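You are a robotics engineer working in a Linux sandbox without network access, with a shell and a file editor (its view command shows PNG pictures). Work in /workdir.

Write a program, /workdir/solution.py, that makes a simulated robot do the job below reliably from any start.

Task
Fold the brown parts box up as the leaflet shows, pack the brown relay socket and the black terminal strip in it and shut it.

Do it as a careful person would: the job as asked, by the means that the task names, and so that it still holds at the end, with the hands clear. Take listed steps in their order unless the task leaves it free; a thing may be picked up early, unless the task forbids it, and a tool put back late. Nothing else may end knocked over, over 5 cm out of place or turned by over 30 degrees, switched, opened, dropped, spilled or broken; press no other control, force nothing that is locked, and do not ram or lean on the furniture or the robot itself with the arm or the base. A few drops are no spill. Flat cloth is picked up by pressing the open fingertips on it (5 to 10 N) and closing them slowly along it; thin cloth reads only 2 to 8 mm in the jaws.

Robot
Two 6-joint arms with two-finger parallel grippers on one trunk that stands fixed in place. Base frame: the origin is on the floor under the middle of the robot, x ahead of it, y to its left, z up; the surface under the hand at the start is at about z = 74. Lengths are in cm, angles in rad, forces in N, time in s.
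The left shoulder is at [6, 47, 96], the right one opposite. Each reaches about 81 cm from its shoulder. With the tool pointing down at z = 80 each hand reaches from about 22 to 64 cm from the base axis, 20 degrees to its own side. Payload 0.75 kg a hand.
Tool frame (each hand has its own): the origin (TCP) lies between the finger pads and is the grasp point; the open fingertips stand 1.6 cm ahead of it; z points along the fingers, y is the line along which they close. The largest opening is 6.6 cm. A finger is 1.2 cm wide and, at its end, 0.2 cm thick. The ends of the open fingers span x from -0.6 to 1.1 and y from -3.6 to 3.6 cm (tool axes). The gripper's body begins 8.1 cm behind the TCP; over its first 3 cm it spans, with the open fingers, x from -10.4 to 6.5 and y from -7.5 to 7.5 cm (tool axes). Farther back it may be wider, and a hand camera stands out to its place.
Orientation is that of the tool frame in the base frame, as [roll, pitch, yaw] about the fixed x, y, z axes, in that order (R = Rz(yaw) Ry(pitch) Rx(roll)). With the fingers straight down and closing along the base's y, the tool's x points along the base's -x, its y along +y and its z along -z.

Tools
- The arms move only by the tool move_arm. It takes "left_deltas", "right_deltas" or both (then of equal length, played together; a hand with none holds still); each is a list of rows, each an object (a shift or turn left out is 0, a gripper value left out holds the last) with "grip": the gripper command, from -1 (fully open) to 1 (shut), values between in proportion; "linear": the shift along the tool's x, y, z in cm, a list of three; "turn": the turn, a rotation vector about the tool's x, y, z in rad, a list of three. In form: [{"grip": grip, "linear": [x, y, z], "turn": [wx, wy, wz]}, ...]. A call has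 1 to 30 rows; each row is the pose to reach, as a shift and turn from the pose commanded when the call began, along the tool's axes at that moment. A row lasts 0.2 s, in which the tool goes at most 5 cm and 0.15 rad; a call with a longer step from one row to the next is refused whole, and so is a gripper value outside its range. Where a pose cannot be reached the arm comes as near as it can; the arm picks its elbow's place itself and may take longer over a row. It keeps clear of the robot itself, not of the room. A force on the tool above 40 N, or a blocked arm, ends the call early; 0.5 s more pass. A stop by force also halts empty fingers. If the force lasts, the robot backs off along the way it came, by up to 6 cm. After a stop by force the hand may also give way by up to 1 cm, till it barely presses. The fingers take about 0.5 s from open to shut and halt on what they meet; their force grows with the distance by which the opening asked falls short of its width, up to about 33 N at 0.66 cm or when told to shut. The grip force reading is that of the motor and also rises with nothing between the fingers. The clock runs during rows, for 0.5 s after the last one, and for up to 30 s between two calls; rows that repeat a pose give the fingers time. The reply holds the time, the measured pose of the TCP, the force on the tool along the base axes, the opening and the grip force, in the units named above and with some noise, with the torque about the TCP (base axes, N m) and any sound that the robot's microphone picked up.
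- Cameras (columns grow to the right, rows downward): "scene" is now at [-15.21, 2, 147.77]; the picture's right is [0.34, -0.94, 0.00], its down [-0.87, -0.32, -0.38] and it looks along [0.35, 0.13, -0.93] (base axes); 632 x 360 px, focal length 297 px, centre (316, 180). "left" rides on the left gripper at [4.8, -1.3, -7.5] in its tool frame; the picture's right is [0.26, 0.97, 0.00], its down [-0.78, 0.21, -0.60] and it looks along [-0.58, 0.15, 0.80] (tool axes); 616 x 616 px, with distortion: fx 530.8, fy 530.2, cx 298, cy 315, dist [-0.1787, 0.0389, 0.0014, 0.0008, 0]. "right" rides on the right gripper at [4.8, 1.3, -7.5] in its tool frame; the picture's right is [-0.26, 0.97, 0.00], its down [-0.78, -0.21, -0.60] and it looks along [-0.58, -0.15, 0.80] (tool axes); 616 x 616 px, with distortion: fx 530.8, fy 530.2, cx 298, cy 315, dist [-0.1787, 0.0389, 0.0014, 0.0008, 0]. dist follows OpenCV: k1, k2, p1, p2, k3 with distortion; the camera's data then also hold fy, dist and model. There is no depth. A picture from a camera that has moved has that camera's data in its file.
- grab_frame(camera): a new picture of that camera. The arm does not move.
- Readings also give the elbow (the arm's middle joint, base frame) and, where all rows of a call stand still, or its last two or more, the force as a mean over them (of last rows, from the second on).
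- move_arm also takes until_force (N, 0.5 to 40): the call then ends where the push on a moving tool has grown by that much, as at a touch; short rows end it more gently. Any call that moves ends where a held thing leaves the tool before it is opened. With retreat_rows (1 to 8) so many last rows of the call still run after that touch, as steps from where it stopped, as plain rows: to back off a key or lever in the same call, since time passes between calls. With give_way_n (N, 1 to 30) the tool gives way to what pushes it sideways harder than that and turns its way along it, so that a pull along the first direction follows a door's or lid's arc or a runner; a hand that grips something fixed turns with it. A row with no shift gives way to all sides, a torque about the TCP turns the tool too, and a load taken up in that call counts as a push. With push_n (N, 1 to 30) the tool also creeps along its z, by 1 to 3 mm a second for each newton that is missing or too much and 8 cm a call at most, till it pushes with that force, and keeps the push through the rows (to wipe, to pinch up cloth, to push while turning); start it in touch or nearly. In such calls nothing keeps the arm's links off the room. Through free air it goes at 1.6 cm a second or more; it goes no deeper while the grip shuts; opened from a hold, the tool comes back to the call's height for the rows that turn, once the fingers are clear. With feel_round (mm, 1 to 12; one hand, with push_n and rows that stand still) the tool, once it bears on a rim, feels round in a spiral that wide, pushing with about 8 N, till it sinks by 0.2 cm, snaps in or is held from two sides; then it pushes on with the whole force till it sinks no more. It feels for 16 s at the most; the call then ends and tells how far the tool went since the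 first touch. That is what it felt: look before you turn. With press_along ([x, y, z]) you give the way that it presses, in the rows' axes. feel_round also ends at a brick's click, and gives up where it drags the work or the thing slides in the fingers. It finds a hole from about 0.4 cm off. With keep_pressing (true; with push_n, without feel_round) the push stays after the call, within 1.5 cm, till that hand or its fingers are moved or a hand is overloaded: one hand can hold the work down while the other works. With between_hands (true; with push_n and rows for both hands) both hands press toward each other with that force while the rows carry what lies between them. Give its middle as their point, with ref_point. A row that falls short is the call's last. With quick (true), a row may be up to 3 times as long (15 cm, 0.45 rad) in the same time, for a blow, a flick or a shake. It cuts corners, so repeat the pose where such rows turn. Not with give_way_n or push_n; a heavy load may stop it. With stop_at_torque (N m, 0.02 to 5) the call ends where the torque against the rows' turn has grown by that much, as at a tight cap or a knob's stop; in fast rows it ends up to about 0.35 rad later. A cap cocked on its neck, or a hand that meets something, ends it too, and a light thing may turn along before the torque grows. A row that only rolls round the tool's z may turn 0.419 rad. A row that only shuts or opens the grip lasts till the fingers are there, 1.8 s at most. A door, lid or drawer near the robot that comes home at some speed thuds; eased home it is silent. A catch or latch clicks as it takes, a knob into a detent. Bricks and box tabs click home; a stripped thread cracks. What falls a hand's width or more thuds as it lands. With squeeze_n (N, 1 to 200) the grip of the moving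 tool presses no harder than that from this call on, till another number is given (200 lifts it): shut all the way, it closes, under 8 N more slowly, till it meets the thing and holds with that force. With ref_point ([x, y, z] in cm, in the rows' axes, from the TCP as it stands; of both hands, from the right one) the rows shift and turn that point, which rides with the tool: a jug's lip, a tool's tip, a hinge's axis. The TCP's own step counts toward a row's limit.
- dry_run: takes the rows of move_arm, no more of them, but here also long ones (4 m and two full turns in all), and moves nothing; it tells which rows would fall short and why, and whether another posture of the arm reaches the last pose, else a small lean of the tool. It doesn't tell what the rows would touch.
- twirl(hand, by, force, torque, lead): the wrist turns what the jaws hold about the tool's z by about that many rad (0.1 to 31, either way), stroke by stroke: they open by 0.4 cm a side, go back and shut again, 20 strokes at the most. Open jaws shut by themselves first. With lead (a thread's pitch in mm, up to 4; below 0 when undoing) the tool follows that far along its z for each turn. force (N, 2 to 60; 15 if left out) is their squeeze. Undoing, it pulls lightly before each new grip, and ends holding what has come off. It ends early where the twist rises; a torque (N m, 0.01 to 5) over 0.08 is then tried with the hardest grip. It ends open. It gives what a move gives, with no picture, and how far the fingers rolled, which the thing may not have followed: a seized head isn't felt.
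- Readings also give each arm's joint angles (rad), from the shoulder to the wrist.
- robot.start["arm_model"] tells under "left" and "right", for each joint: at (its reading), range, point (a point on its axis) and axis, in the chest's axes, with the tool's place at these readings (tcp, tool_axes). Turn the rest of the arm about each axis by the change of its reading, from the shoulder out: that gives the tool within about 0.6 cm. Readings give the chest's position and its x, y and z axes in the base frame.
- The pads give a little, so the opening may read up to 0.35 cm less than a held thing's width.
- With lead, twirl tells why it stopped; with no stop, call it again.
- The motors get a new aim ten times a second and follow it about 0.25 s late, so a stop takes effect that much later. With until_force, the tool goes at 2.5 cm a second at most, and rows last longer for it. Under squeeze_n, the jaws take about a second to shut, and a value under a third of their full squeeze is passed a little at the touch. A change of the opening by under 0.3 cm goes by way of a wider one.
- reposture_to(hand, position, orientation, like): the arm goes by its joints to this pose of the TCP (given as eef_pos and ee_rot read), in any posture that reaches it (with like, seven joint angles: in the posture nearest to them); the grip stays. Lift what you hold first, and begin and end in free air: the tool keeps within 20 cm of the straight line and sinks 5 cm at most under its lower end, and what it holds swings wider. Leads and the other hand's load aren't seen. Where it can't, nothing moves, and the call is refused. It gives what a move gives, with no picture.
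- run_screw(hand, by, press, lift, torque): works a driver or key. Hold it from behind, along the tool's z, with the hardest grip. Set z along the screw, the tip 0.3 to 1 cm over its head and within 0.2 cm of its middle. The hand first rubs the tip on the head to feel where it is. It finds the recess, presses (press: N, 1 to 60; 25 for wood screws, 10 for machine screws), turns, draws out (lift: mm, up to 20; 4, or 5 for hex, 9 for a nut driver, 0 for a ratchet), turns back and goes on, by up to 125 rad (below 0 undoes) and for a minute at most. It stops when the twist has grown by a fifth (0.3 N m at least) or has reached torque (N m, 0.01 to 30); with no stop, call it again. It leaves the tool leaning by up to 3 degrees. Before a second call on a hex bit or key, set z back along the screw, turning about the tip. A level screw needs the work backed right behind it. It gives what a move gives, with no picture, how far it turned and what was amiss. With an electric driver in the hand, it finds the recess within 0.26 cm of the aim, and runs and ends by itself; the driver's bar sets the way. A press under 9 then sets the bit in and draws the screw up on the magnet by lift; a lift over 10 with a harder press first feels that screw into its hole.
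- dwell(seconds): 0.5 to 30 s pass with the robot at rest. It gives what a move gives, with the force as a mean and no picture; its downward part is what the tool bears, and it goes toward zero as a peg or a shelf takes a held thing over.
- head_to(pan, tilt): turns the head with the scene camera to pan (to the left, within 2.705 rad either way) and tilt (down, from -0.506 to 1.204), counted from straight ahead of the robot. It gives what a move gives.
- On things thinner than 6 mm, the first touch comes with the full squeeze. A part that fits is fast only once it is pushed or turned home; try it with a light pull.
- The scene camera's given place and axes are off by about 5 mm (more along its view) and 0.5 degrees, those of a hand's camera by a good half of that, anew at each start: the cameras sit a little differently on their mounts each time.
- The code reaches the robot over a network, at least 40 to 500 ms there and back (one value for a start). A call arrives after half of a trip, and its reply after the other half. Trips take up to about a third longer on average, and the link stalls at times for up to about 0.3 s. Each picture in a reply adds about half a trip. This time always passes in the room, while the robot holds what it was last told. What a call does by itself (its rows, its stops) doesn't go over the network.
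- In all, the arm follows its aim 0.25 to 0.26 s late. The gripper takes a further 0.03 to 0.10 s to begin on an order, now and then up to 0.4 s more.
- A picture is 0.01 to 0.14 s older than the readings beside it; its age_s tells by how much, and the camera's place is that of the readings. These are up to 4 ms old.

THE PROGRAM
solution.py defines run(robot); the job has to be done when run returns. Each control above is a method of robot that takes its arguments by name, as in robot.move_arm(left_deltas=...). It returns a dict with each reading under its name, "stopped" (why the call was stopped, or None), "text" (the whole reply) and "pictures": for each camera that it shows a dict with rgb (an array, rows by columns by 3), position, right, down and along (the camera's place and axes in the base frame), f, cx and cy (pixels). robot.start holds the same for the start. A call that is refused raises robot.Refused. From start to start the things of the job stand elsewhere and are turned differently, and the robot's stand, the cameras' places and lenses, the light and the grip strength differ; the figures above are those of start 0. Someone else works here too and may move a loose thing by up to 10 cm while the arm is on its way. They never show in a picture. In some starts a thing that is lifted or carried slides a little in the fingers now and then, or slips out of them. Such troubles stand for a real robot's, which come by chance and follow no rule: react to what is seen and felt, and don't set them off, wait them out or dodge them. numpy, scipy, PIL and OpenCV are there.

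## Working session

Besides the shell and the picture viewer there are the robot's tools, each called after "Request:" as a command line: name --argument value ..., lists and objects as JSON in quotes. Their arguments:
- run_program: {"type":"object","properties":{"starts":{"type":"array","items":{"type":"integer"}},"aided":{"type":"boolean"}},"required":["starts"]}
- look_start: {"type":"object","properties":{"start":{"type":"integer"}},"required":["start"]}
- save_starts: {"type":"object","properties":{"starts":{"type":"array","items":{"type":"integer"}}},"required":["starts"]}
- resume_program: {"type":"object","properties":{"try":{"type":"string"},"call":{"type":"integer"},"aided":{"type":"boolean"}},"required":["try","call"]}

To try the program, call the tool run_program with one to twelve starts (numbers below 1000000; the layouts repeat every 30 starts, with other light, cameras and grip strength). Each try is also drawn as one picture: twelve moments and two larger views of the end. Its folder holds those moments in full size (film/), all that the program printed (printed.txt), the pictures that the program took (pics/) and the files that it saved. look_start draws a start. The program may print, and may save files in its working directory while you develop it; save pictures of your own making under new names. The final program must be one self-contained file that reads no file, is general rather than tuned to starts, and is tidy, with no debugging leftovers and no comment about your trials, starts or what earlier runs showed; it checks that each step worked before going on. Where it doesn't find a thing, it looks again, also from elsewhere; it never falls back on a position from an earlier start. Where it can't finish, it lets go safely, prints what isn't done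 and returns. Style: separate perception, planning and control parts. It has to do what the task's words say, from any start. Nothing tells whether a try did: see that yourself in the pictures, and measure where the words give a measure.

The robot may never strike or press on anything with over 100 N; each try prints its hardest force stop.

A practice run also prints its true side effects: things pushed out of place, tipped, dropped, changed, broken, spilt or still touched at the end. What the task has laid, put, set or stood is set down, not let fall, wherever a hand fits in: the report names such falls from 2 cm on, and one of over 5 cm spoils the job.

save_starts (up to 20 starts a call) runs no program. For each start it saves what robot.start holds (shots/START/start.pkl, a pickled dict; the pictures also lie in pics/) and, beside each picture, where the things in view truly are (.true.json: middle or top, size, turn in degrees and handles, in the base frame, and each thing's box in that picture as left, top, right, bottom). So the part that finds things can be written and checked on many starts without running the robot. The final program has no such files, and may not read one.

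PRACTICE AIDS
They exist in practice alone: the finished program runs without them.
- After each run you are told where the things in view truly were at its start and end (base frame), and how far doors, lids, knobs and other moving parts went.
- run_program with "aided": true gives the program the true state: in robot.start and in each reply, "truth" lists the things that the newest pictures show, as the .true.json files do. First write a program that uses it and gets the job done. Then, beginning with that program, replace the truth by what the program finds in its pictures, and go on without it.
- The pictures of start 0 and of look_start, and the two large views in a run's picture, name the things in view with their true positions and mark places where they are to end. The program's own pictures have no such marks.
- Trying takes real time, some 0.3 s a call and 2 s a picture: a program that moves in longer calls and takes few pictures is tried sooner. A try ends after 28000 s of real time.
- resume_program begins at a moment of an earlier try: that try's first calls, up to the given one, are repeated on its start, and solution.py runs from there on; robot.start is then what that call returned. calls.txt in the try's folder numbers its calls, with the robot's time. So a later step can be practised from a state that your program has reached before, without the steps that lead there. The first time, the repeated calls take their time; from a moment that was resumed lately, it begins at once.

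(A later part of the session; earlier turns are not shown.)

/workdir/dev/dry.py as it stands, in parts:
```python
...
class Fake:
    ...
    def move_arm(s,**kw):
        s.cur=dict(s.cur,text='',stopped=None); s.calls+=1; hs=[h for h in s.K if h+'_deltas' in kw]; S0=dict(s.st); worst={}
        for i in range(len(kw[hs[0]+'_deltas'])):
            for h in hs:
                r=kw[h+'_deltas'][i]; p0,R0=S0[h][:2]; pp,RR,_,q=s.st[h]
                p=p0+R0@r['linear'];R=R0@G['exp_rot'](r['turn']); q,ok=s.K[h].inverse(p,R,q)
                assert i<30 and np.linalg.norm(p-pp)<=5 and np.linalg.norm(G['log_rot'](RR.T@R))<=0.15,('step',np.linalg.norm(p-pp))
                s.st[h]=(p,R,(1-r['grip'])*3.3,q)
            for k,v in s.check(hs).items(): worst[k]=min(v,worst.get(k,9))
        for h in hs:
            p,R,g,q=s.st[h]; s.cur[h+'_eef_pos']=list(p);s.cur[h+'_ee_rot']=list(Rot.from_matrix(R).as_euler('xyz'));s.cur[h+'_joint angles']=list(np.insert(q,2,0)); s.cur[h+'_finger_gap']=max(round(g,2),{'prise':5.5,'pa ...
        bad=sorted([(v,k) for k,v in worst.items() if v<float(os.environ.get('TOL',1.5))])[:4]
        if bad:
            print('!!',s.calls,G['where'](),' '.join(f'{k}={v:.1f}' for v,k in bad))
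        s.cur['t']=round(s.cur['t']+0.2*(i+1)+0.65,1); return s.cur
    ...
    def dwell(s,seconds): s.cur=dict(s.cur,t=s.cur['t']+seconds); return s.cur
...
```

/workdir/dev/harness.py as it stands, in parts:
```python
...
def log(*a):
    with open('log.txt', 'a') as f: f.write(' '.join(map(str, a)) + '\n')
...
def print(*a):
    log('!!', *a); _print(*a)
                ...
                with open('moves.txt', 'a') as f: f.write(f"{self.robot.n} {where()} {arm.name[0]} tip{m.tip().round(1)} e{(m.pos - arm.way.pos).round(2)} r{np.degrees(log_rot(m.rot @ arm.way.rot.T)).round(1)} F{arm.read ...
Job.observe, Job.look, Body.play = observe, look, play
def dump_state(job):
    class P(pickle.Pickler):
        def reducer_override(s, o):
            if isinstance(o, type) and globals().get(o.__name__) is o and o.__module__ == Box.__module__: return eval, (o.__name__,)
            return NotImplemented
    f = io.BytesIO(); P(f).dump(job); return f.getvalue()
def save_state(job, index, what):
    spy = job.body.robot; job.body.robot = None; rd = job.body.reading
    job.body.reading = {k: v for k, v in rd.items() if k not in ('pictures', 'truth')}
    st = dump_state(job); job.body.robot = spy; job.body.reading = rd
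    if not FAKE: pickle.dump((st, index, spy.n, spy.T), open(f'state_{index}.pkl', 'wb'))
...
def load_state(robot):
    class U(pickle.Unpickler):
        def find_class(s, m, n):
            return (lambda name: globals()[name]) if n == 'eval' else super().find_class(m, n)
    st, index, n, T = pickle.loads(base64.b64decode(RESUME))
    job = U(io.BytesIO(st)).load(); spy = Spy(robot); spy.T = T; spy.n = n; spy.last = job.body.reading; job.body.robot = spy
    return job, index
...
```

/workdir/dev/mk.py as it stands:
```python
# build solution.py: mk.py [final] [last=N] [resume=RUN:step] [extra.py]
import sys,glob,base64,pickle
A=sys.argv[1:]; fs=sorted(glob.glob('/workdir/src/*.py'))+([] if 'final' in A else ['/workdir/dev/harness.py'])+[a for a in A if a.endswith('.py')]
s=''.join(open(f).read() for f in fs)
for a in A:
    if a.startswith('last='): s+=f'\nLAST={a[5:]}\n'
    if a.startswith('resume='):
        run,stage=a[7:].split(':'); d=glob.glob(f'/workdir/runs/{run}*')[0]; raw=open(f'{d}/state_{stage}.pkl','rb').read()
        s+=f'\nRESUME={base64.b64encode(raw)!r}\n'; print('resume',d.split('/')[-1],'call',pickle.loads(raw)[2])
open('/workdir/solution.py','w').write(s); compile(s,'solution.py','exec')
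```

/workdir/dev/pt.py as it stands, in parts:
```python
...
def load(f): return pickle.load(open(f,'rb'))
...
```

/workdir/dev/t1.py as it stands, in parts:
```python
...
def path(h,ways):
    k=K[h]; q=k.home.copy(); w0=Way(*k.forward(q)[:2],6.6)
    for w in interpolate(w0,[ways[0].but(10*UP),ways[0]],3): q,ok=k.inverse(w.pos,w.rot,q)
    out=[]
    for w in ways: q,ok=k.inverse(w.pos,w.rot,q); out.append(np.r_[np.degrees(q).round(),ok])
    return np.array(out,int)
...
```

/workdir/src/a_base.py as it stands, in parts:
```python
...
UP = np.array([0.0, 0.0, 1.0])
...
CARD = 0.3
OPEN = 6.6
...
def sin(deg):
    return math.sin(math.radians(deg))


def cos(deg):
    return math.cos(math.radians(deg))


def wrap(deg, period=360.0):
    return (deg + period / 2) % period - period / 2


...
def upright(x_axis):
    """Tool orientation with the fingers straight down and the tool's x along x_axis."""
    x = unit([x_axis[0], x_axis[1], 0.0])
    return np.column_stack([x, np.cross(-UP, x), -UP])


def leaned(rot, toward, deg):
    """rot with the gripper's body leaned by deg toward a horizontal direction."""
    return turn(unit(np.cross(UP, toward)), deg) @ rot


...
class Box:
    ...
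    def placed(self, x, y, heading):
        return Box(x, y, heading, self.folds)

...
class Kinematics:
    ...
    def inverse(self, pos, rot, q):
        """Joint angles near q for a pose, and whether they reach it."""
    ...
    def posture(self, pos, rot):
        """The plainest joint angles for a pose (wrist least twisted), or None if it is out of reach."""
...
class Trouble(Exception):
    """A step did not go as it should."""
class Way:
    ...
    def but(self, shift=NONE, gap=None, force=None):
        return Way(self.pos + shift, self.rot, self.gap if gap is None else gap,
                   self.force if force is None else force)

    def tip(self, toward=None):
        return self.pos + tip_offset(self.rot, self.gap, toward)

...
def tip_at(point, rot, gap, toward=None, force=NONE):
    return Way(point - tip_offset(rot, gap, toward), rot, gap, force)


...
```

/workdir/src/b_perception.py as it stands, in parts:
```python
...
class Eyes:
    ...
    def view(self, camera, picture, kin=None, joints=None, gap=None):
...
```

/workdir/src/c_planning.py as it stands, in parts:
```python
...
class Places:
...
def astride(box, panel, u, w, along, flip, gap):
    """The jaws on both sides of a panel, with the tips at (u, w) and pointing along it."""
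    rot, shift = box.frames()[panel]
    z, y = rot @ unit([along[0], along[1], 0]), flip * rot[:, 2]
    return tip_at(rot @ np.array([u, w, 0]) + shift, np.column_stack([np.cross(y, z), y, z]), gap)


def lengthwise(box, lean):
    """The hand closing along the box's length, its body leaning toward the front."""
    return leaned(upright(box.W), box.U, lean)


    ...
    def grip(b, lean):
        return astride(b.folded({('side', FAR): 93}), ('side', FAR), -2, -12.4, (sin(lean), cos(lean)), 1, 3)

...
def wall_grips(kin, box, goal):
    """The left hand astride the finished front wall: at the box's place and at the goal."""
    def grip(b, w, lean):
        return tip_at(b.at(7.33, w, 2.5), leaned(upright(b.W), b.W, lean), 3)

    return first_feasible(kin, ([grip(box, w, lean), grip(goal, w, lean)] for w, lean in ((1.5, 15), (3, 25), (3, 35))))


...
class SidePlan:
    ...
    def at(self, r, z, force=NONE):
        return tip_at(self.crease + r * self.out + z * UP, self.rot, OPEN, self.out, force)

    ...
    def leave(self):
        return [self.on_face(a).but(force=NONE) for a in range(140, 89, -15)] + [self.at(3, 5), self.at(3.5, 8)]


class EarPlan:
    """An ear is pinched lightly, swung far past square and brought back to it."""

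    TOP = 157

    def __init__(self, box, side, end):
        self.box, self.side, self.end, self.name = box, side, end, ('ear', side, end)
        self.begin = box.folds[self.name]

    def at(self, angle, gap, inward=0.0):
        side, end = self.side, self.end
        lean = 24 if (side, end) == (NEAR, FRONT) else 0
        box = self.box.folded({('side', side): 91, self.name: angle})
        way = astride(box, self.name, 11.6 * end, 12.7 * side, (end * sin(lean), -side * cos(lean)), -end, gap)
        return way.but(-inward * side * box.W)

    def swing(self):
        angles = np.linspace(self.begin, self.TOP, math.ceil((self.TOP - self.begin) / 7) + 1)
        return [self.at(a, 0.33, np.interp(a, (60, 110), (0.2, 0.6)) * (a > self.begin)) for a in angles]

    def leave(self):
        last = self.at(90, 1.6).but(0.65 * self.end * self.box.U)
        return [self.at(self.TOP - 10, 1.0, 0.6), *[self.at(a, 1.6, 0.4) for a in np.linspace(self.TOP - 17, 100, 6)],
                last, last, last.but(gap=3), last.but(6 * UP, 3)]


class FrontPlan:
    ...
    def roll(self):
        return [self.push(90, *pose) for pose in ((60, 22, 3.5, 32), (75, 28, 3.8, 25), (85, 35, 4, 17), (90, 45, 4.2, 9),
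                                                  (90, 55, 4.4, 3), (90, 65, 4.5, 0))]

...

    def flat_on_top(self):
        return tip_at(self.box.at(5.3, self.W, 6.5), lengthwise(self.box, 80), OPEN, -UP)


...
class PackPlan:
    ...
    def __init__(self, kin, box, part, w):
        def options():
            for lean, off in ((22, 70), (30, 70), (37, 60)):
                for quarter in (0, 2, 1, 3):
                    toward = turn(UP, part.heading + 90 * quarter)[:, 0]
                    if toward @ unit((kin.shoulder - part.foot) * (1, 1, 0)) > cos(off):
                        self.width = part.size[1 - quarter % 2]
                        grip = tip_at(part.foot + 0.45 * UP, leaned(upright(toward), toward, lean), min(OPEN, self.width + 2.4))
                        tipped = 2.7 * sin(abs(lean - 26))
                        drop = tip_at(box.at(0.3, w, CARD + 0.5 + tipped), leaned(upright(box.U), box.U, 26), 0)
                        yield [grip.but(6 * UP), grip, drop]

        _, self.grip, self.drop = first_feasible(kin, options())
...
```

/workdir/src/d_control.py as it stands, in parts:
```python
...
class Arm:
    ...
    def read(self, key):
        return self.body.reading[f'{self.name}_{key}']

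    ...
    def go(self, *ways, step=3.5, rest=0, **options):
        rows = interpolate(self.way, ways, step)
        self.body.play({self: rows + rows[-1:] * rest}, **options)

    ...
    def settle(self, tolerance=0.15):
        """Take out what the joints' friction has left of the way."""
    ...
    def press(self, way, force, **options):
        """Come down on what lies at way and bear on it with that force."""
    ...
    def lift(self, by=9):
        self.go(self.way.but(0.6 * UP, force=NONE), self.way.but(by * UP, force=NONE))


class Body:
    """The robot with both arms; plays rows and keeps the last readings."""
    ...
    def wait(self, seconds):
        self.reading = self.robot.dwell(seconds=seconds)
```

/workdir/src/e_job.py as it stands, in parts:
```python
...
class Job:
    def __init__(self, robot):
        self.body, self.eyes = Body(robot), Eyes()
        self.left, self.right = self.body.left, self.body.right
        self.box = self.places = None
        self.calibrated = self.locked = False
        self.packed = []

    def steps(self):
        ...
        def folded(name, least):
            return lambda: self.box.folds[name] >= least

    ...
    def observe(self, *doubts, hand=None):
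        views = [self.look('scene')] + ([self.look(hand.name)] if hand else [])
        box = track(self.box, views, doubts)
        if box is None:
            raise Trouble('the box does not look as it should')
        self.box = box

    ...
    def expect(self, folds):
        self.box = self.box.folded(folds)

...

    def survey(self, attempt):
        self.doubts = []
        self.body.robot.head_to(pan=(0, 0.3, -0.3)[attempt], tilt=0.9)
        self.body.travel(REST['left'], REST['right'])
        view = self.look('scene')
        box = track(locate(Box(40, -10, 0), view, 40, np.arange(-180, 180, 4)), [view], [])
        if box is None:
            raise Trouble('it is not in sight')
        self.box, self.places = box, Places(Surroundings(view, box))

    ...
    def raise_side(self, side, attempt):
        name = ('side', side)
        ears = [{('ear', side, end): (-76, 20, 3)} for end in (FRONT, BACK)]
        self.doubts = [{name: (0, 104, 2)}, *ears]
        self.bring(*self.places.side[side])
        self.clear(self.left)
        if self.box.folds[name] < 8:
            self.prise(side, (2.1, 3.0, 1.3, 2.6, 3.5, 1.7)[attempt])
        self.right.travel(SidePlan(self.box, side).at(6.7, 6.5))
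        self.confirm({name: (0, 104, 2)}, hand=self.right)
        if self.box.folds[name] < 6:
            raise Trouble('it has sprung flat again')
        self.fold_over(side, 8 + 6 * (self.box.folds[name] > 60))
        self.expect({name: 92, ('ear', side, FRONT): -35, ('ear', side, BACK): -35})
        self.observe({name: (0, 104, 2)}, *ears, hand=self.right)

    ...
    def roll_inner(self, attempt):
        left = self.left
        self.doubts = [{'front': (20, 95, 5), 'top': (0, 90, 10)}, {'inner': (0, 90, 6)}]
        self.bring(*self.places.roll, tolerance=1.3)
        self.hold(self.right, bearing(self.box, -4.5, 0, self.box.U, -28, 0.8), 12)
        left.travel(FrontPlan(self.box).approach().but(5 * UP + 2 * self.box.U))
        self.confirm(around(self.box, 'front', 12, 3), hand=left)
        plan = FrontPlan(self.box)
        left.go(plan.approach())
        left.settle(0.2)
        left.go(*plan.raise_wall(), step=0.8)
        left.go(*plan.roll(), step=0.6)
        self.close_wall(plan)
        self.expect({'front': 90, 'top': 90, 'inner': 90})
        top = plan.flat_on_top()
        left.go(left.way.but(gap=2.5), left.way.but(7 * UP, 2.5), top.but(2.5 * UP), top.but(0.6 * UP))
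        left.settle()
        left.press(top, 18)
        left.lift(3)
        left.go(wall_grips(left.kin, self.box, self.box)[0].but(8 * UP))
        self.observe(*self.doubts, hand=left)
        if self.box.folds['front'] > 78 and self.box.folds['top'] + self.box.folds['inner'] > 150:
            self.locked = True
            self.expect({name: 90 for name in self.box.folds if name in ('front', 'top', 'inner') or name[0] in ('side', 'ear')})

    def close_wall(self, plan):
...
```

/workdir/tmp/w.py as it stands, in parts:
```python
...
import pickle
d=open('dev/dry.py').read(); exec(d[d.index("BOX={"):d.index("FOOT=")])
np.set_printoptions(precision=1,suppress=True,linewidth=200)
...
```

```bash
cd /workdir && cat > dev/st.py <<'E'
# load a saved job state offline:  from st import *; job=ls('051_start9',5)
import pickle,base64,io,sys,glob,json,os
import numpy as np
_src=''.join(open(f).read() for f in sorted(glob.glob('/workdir/src/*.py')))+open('/workdir/dev/harness.py').read()
exec(_src,globals()); print=_print
def ls(run,i):
    global RESUME
    RESUME=base64.b64encode(open(f'/workdir/runs/{run}/state_{i}.pkl','rb').read())
    class R: start={}; Refused=Exception
    return load_state(R())[0]
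def records(run):
    out=[]
    with open(f'/workdir/runs/{run}/log.pkl','rb') as f:
        while True:
            try: out.append(pickle.load(f))
            except EOFError: return out
def picture(run,n,cam):
    from PIL import Image
    f=glob.glob(f'/workdir/runs/{run}/pics/*{n:03d}_{cam}.png')[0]; j=json.load(open(f[:-4]+'.json')); return j,np.array(Image.open(f).convert('RGB'))
E
cat > tmp/q1.py <<'E'
import sys; sys.path.insert(0,'/workdir/dev')
from st import *
job=ls('051_start9',5); k=job.right.kin
print(k.limits.T, k.home)
box=job.box.placed(34.06,-19.1,90).folded({('ear',-1,1):-39})
p=EarPlan(box,-1,1)
w=p.at(p.begin,3).but(7*UP); q=k.posture(w.pos,w.rot); print(q, np.linalg.norm(w.pos-20*w.rot[:,2]-k.shoulder))
for w in [p.at(p.begin,3)]+p.swing()[::4]+p.leave():
    q,ok=k.inverse(w.pos,w.rot,q); print(q,ok,np.linalg.norm(w.pos-20*w.rot[:,2]-k.shoulder).round(1))
E
python3 tmp/q1.py; grep -A8 "^18[2-4] " runs/051_start9/moves.txt | head -20; ls runs/051_start9/pics | head -5; cat runs/051_start9/pics/$(ls runs/051_start9/pics | grep json | tail -1) | head -c 600
```

```text
[[-3.05 -1.82  0.03 -3.05 -1.83 -3.05]
 [ 3.05  1.22  3.11  3.05  2.2   3.05]] [ 1.08  0.35  1.1  -0.04  1.71  1.09]
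None 55.868480918888714
182 turn_ears r tip[ 39.1 -27.   83.6] e[-0.08  0.07  0.  ] r[ 0.1 -0.3 -0.1] F[-2.0, 0.2, -2.6] g2.97 f0.0
183 turn_ears r tip[45.9 -8.5 84.8] e[-0.14  0.    0.06] r[-0.1  0.2  0.4] F[-4.9, -5.6, -1.2] g2.97 f0.0
184 turn_ears r tip[45.9 -8.5 84.8] e[-0.14  0.    0.06] r[-0.1  0.2  0.4] F[-4.9, -5.6, -1.2] g2.97 f0.0
185 withdraw r tip[45.9 -8.4 84.8] e[-0.1   0.03  0.1 ] r[-0.2  0.1  0.3] F[-3.6, -3.2, 0.3] g4.17 f0.1
186 back_off<withdraw r tip[45.9 -8.4 90.9] e[-0.02  0.    0.12] r[ 0.  -0.2  0.2] F[-0.6, -0.8, -2.8] g4.17 f0.1
187 withdraw r tip[ 25.7 -47.1  98.6] e[-0.01 -0.1   0.2 ] r[ 0.1 -0.2 -0.3] F[2.5, 0.8, 2.1] g6.57 f0.0
188 withdraw l tip[34.  -0.8 74.8] e[-0.18  0.01  0.07] r[ 0.3 -0.  -0.2] F[1.1, -1.6, -4.1] g6.6 f0.2
189 back_off<withdraw l tip[29.9  9.2 87.9] e[ 0.04 -0.11 -0.11] r[-0.1 -0.  -0.2] F[2.1, -3.1, -2.1] g6.6 f0.0
190 withdraw l tip[25.8 44.8 98.4] e[ 0.03 -0.21 -0.03] r[-0.1 -0.  -0.2] F[2.9, 0.3, 1.8] g6.6 f0.1
192 hold<turn_ears l tip[33.8 -0.8 75.2] e[-0.24  0.09 -0.06] r[ 0.   0.1 -0.2] F[-2.9, 3.4, 3.0] g6.6 f0.0
193 hold<turn_ears l tip[34.  -1.1 74.8] e[-0.08 -0.21  0.31] r[-0.1 -0.2 -0.3] F[-1.2, 0.9, 16.9] g6.59 f0.0
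000_left.json
000_left.png
000_right.json
000_right.png
000_scene.json
{"position": [-12.93, -0.0, 149.72], "right": [-0.0008, -1.0, 0.0], "down": [-0.7834, 0.0006, -0.6215], "along": [0.6215, -0.0005, -0.7834], "f": 290.9, "cx": 316.0, "cy": 180.0, "age_s": 0.028}
numpy/linalg/_linalg.py:2431: RuntimeWarning: invalid value encountered in det
  r = _umath_linalg.det(a, signature=signature)
Traceback (most recent call last):
  File "/workdir/tmp/q1.py", line 9, in <module>
    q,ok=k.inverse(w.pos,w.rot,q); print(q,ok,np.linalg.norm(w.pos-20*w.rot[:,2]-k.shoulder).round(1))
         ~~~~~~~~~^^^^^^^^^^^^^^^
  File "<string>", line 206, in inverse
  File "<string>", line 56, in log_rot
  File "scipy/spatial/transform/_rotation.pyx", line 1159, in scipy.spatial.transform._rotation.Rotation.from_matrix
numpy.linalg.LinAlgError: SVD did not converge
```

```bash
cd /workdir && cat > tmp/q1.py <<'E'
import sys; sys.path.insert(0,'/workdir/dev')
from st import *
job=ls('051_start9',5); k=job.right.kin
for b in (-20,-30,-34,-37,-40,-50):
  box=job.box.placed(34.06,-19.1,90).folded({('ear',-1,1):b})
  p=EarPlan(box,-1,1)
  w=p.at(p.begin,3).but(7*UP); print(b,k.posture(w.pos,w.rot), w.rot[:,0])
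for s in (1,-1):
 for e in (1,-1):
  box=job.box.placed(40.5 if s>0 else 34.3,-19.1,90).folded({('ear',s,e):-38}); p=EarPlan(box,s,e)
  w=p.at(60,3); q0=k.posture(w.pos,w.rot); out=[]
  for a in (-60,-38,0,60,110,157):
    q=q0
    for t in np.linspace(60,a,12):
        w=p.at(t,3); q,ok=k.inverse(w.pos,w.rot,q)
    out.append((a,round(q[5],2),ok))
  print(s,e,out)
E
python3 tmp/q1.py
```

```text
-20 [ 0.81  0.78  1.02 -0.05  1.31  2.75] [0.34 0.94 0.01]
-30 [ 0.8   0.79  1.01 -0.05  1.32  2.91] [0.5  0.87 0.01]
-34 [ 0.79  0.79  1.   -0.05  1.33  2.98] [0.56 0.83 0.01]
-37 [ 0.79  0.79  1.   -0.05  1.33  3.03] [0.6  0.8  0.01]
-40 None [0.64 0.77 0.01]
-50 [ 0.77  0.79  0.99 -0.05  1.33 -3.05] [0.77 0.64 0.01]
1 1 [(-60, np.float64(-2.05), np.True_), (-38, np.float64(-1.77), np.True_), (0, np.float64(-1.14), np.True_), (60, np.float64(0.86), np.True_), (110, np.float64(1.8), np.True_), (157, np.float64(2.4), np.True_)]
1 -1 [(-60, np.float64(3.05), np.False_), (-38, np.float64(2.89), np.True_), (0, np.float64(2.15), np.True_), (60, np.float64(1.1), np.True_), (110, np.float64(0.31), np.True_), (157, np.float64(-0.42), np.True_)]
-1 1 [(-60, np.float64(3.05), np.False_), (-38, np.float64(3.04), np.True_), (0, np.float64(2.42), np.True_), (60, np.float64(1.4), np.True_), (110, np.float64(0.49), np.True_), (157, np.float64(-0.4), np.True_)]
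-1 -1 [(-60, np.float64(-2.15), np.True_), (-38, np.float64(-1.78), np.True_), (0, np.float64(-1.11), np.True_), (60, np.float64(0.02), np.True_), (110, np.float64(0.97), np.True_), (157, np.float64(1.81), np.True_)]
```

```bash
cd /workdir && for s in 2 0 24; do echo "--- $s"; grep "prise" runs/051_start$s/moves.txt | awk '{$2="";$3=""; print}' | cut -c1-120 | head -$([ $s = 24 ] && echo 11 || echo 20); done
```

```text
--- 2
72   tip[ 46.5 -23.4 80.1] e[-0. -0.01 -0.01] r[ 0.2 0. -0.1] F[-4.3, -3.0, -1.0] g6.6 f0.0
75   tip[ 46.4 -23.3 74.9] e[-0.11 -0.01 -0.05] r[0.2 0.2 0.2] F[0.6, 0.3, 2.0] g6.6 f0.0
76   tip[ 46.4 -23.3 74.2] e[-0.1 -0.03 -0.01] r[0.2 0.1 0.2] F[3.3, 1.2, 16.2] g6.54 f0.1
77   tip[ 46.3 -23.4 74.2] e[-0.18 -0.05 -0.02] r[0. 0.2 0.2] F[3.3, 0.6, 16.4] g6.47 f10.0
78   tip[ 46.2 -23.4 74.8] e[-0.2 -0.06 -0.06] r[-0. 0.5 0.1] F[4.7, 2.8, 14.8] g6.38 f10.0
79   tip[ 45.1 -23.4 75.7] e[-0.72 -0.05 -0.51] r[ 0.7 1.2 -0.8] F[1.7, 1.9, 13.0] g4.8 f0.0
80   tip[ 45.4 -23.4 76.3] e[-0.48 -0.11 -0.31] r[-0.6 0.4 0.6] F[0.8, 0.5, -2.1] g6.62 f0.1
81   tip[ 45.4 -23.5 79.2] e[-0.46 -0.16 -0.42] r[-0.7 0.4 0.5] F[0.1, -0.4, -2.3] g6.62 f0.1
92   tip[ 46.1 -23.4 80.1] e[-0.03 0.22 -0.08] r[ 0. 0.1 -0.1] F[-4.5, -2.9, 1.1] g6.62 f0.0
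95   tip[ 46. -23.4 74.9] e[-0.13 0.06 -0.09] r[-0.1 0.2 0.3] F[1.3, 1.6, 1.4] g6.62 f0.0
96   tip[ 46. -23.4 74.8] e[-0.09 0.08 -0.2 ] r[ 0. -0. -0.1] F[4.8, 3.4, -2.8] g6.62 f0.1
97   tip[ 46.2 -23.5 75. ] e[ 0.06 -0.08 0.04] r[-0. -0.2 -0. ] F[-0.4, -0.1, -2.5] g6.62 f0.0
98   tip[ 46.4 -23.5 74.2] e[ 0.22 -0.08 -0.08] r[-0.1 -0.3 0.3] F[0.1, 1.7, 10.4] g6.62 f0.0
99   tip[ 46.4 -23.6 74.2] e[ 0.26 -0.16 -0.07] r[-0.1 -0.2 0.3] F[3.4, 1.1, 12.2] g5.82 f10.1
100   tip[ 46.2 -23.7 74.7] e[ 0.1 -0.27 -0.07] r[ 0.1 0.3 -0.4] F[7.0, 2.3, 13.3] g5.76 f10.0
101   tip[ 45.8 -23.7 75.9] e[ 0.12 -0.3 0.04] r[ 1.1 0.3 -1.7] F[7.0, 2.5, 14.1] g5.16 f8.7
102   tip[ 45.5 -23.6 76.3] e[-0.12 -0.15 0.01] r[-0.2 -0.1 -0.1] F[1.6, 1.2, -2.9] g6.57 f0.0
103   tip[ 45.5 -23.5 79.1] e[-0.17 -0.08 -0.18] r[-0.2 0.2 0.3] F[2.0, 0.8, -2.6] g6.57 f0.1
131   tip[ 28.3 -22.8 80.1] e[ 0.09 -0.02 -0.05] r[ 0.1 -0.1 0.1] F[2.8, 1.4, -2.1] g6.6 f0.0
134   tip[ 28.1 -22.9 74.8] e[-0.09 -0.12 -0.13] r[-0. 0.2 0.2] F[1.3, 0.2, 1.2] g6.6 f0.0
--- 0
56   tip[ 46.2 -23.2 80.1] e[-0. 0.06 0.02] r[ 0. -0.2 0.3] F[-3.6, -2.8, 0.4] g6.59 f0.0
59   tip[ 46.1 -23.1 74.9] e[-0.2 0.08 -0.03] r[0.1 0.3 0.3] F[0.5, 0.6, 1.3] g6.59 f0.1
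60   tip[ 46.4 -23.1 74.9] e[ 0.15 0.1 -0.04] r[-0.2 -0.2 -0. ] F[-4.0, -1.7, 0.8] g6.59 f0.2
61   tip[ 46.2 -23.2 74.8] e[-0.05 0.01 -0.14] r[ 0.1 -0. 0.1] F[3.5, 3.7, -2.9] g6.59 f0.0
62   tip[ 46.4 -23.3 74.9] e[ 0.07 -0.09 0.02] r[-0.1 -0.1 -0.1] F[-0.2, 0.2, -2.4] g6.59 f0.1
63   tip[ 46.4 -23.2 74.1] e[ 0.13 0. -0.07] r[ 0.1 -0.1 -0.3] F[0.4, 0.9, 11.5] g6.53 f0.0
64   tip[ 46.2 -23.2 74.1] e[-0.11 -0.01 -0.1 ] r[ 0.1 0.3 -0.4] F[-3.1, -1.0, 13.0] g5.95 f9.4
65   tip[ 46.1 -23.3 74.7] e[-0.15 -0.05 -0.11] r[ 0.1 0.6 -0.6] F[7.3, 4.1, 13.2] g5.91 f9.8
66   tip[ 45.3 -23.3 75.6] e[-0.42 -0.09 -0.41] r[ 1. 1.3 -1.3] F[5.9, 3.7, 11.2] g4.71 f0.1
67   tip[ 45.5 -23.5 76.3] e[-0.23 -0.26 -0.12] r[-0.3 0.2 0.2] F[1.9, 2.5, -2.3] g6.56 f0.0
68   tip[ 45.5 -23.3 79.3] e[-0.19 -0.11 -0.16] r[-0. 0.2 0.5] F[1.9, 1.3, -1.9] g6.56 f0.0
78   tip[ 45.6 -23.3 80.1] e[-0.06 0.12 -0.03] r[ 0.2 0. -0.1] F[-3.3, -2.8, 0.9] g6.56 f0.1
81   tip[ 45.6 -23.3 74.9] e[-0.26 0.05 -0.11] r[-0.1 0.4 0.2] F[0.3, -0.7, 1.4] g6.56 f0.1
82   tip[ 45.8 -23.3 74.8] e[-0.03 0.08 -0.15] r[-0.1 -0.2 -0.2] F[-0.1, 0.2, -2.0] g6.56 f0.0
83   tip[ 45.9 -23.4 75. ] e[ 0.1 -0.03 0.06] r[-0. 0. 0.] F[0.0, 0.0, -2.7] g6.56 f0.1
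84   tip[ 46. -23.4 74.1] e[ 0.18 0.01 -0.17] r[ 0.2 -0.1 0.2] F[-0.8, 0.7, 11.7] g6.57 f0.1
85   tip[ 46. -23.4 74.1] e[ 0.2 0.01 -0.02] r[0.1 0.1 0.2] F[-4.6, -2.4, 19.7] g6.6 f0.5
86   tip[ 45.9 -23.3 74.1] e[ 0.08 0.04 -0.01] r[0.1 0.2 0.1] F[-2.1, -0.9, 19.0] g5.85 f9.6
87   tip[ 45.7 -23.5 74.7] e[-0.09 -0.08 0.02] r[ 0.2 0.1 -0.5] F[6.7, 3.8, 12.6] g5.82 f9.7
88   tip[ 45.3 -23.6 75.7] e[-0.05 -0.26 -0.04] r[ 1.1 0.5 -1.3] F[6.3, 0.3, 12.9] g5.2 f11.2
--- 24
56   tip[ 46.6 -23.1 80.2] e[-0.15 0.03 0.07] r[-0.2 0.1 0.2] F[-4.0, -2.5, 0.7] g6.6 f0.1
59   tip[ 46.6 -23. 74.8] e[-0.21 0.07 -0.08] r[-0. 0.1 0.4] F[0.8, 0.6, 1.2] g6.6 f0.1
60   tip[ 46.9 -23.4 74.8] e[ 0.08 -0.25 -0.08] r[-0.1 0.2 -0.1] F[-5.0, -2.9, 1.4] g6.6 f0.0
61   tip[ 46.9 -23.2 74.9] e[ 0.08 -0.06 -0.07] r[-0. 0.1 -0.6] F[3.0, 1.5, -1.2] g6.6 f0.0
62   tip[ 46.8 -23.1 74.1] e[ 0.02 -0.04 -0.14] r[-0. 0.2 -0.7] F[3.9, 0.8, 16.6] g6.55 f0.1
63   tip[ 46.6 -23.1 74.1] e[-0.17 -0.02 -0.15] r[-0.1 0.3 -0.7] F[2.5, 0.2, 19.0] g6.14 f9.8
64   tip[ 46.5 -23.1 74.7] e[-0.18 -0.04 -0.16] r[ 0.1 0.5 -0.6] F[5.6, 3.3, 13.8] g6.06 f9.6
65   tip[ 45.6 -23.4 75.7] e[-0.49 -0.31 -0.4 ] r[ 0.5 1. -1.3] F[5.4, 2.3, 9.2] g5.12 f0.0
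66   tip[ 45.7 -23.3 76.5] e[-0.42 -0.2 0.02] r[-0.5 0.2 0.4] F[2.5, 2.7, -2.5] g6.56 f0.1
67   tip[ 45.8 -23.2 79.4] e[-0.39 -0.14 -0.1 ] r[-0.4 0.2 0.4] F[1.7, 1.3, -1.8] g6.56 f0.1
97   tip[ 28.9 -23. 80. ] e[ 0.03 0.11 -0.16] r[-0.4 -0.1 0.3] F[3.1, 2.2, -1.5] g6.59 f0.1
```

```bash
cd /workdir && python3 - <<'E'
import re
def sub(f,a,b):
    s=open(f).read(); assert s.count(a)==1,(f,a,s.count(a)); open(f,'w').write(s.replace(a,b))
P='src/c_planning.py'; J='src/e_job.py'
sub(P,'''    TOP = 157

''','''    LEAST, TOP = -22, 157      # the range through which the wrist rolls along

''')
sub(P,'''        box = self.box.folded({('side', side): 91, self.name: angle})
        way = astride(box, self.name, 11.6 * end, 12.7 * side, (end * sin(lean), -side * cos(lean)), -end, gap)
        return way.but(-inward * side * box.W)

    def swing(self):
        angles = np.linspace(self.begin, self.TOP, math.ceil((self.TOP - self.begin) / 7) + 1)
        return [self.at(a, 0.33, np.interp(a, (60, 110), (0.2, 0.6)) * (a > self.begin)) for a in angles]
''','''        place, roll = (astride(self.box.folded({('side', side): 91, self.name: a}), self.name, 11.6 * end, 12.7 * side,
                               (end * sin(lean), -side * cos(lean)), -end, gap) for a in (angle, max(angle, self.LEAST)))
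        return tip_at(place.tip() - inward * side * self.box.W, roll.rot, gap)

    def swing(self):
        begin = max(self.begin, self.LEAST)
        angles = np.linspace(begin, self.TOP, math.ceil((self.TOP - begin) / 7) + 1)
        return [self.at(a, 0.33, np.interp(a, (60, 110), (0.2, 0.6)) * (a > begin)) for a in angles]
''')
sub(P,'''                        drop = tip_at(box.at(0.3, w, CARD + 0.5 + tipped), leaned(upright(box.U), box.U, 26), 0)
                        yield [grip.but(6 * UP), grip, drop]
''','''                        for u in (0.3, 1.0):
                            drop = tip_at(box.at(u, w, CARD + 0.5 + tipped), leaned(upright(box.U), box.U, 26), 0)
                            yield [grip.but(6 * UP), grip, drop]
''')
sub(P,'''    def flat_on_top(self):
        return tip_at(self.box.at(5.3, self.W, 6.5), lengthwise(self.box, 80), OPEN, -UP)''','''    def flat_on_top(self, w):
        return tip_at(self.box.at(5.3, w, 6.5), lengthwise(self.box, 80), OPEN, -UP)''')
sub(J,"(2.1, 3.0, 1.3, 2.6, 3.5, 1.7)","(2.5, 3.2, 1.8, 3.7, 1.2, 2.8)")
sub(J,'''        top = plan.flat_on_top()
        left.go(left.way.but(gap=2.5), left.way.but(7 * UP, 2.5), top.but(2.5 * UP), top.but(0.6 * UP))
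        left.settle()
        left.press(top, 18)
        left.lift(3)
        left.go(wall_grips(left.kin, self.box, self.box)[0].but(8 * UP))
        self.observe(*self.doubts, hand=left)
        if self.box.folds['front'] > 78 and self.box.folds['top'] + self.box.folds['inner'] > 150:
            self.locked = True
            self.expect({name: 90 for name in self.box.folds if name in ('front', 'top', 'inner') or name[0] in ('side', 'ear')})
''','''        left.go(left.way.but(gap=2.5), left.way.but(7 * UP, 2.5))
        for w in (1, 5, -3):
            top = plan.flat_on_top(w)
            left.go(top.but(2.5 * UP), top.but(0.6 * UP))
            left.settle()
            left.press(top, 18)
            self.body.wait(5)
            left.lift(3)
            if self.body.clicks >= 2:
                break
        left.go(wall_grips(left.kin, self.box, self.box)[0].but(8 * UP))
        self.observe({'front': (40, 95, 5)}, hand=left)
        if self.box.folds['front'] < 84 or not self.body.clicks:
            raise Trouble('the tabs have not gone home')
        self.locked = True
        self.expect({name: 90 for name in self.box.folds if name in ('front', 'top', 'inner') or name[0] in ('side', 'ear')})
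''')
sub(J,'''        self.packed = []
''','''        self.doubts, self.packed = [], []
''')
sub(J,'''    def survey(self, attempt):
        self.doubts = []
''','''    def survey(self, attempt):
''')
sub('src/d_control.py','''        self.reading = self.robot.dwell(seconds=seconds)''','''        self.reading = self.robot.dwell(seconds=seconds)
        self.clicks += self.reading['text'].count('click')''')
sub('dev/dry.py',"s.cur=dict(s.cur,text='',stopped=None); s.calls+=1;","s.cur=dict(s.cur,text='click'*('close_wall' in G['where']()),stopped=None); s.calls+=1;")
E
python3 dev/mk.py && (TOL=0.7 python3 dev/dry.py 6 & TOL=0.7 python3 dev/dry.py 9; wait)
```

```text
!! {'side': {-1: (34.5, -21.5), 1: (40.3, -21.5)}, 'front': (32.0, -21.5), 'roll': (31.0, -12.0), 'lid': (35.5, -12.0)}
!! 74 hold<turn_ears l~part:cam=0.5
!! 152 swing<fold_wing r~fl:rail=-0.1
!! 153 swing<fold_wing r~fl:rail=-0.0
!! 156 swing<fold_wing r~fl:rail=-0.1
!! 157 swing<fold_wing r~fl:rail=-0.0
!! 191 shut r~li:brk=-0.1 r~li:d405=-0.1 r~li:rail=-0.1 r~li:stalk=-0.1
!! 192 shut r~fl:arm=-0.3 r~li:motor=-0.1 r~fl:motor=-0.1 r~li:rail=-0.1
!! DONE
dry end t 562.6 calls 202
!! 152 swing<fold_wing r~fl:rail=-0.1
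!! 153 swing<fold_wing r~fl:rail=-0.0
!! 156 swing<fold_wing r~fl:rail=-0.1
!! 157 swing<fold_wing r~fl:rail=-0.0
!! 191 shut r~li:brk=-0.1 r~li:d405=-0.1 r~li:rail=-0.1 r~li:stalk=-0.1
!! 192 shut r~fl:arm=-0.3 r~li:motor=-0.1 r~fl:motor=-0.1 r~li:rail=-0.1
!! DONE
dry end t 560.4 calls 202
```

```bash
cd /workdir && python3 - <<'E'
f='dev/harness.py'; s=open(f).read()
s=s.replace("Job.observe, Job.look, Body.play = observe, look, play\n","""Job.observe, Job.look, Body.play = observe, look, play
_find = find_parts
def find_parts(view, *a):
    ps = _find(view, *a); T = JOB.body.robot.T; out = []
    for p in ps:
        k = min([k for k in T if 'socket' in k or 'strip' in k], key=lambda k: np.linalg.norm(p.foot[:2] - T[k]['centre'][:2]), default=None)
        d = p.foot[:2] - T[k]['centre'][:2] if k else np.array([99, 99])
        out.append(f"{k[6:9]}{d.round(1)}h{wrap(p.heading - T[k]['yaw'], 90):.0f}z{p.foot[2]:.0f}s{p.size.round(1)}" if np.linalg.norm(d) < 3 else f'?{p.foot.round(0)}')
    log(f'  parts#{JOB.body.robot.n}', view.camera, *out)
    return ps
""")
open(f,'w').write(s)
E
python3 dev/mk.py
```

```text
(no output)
```

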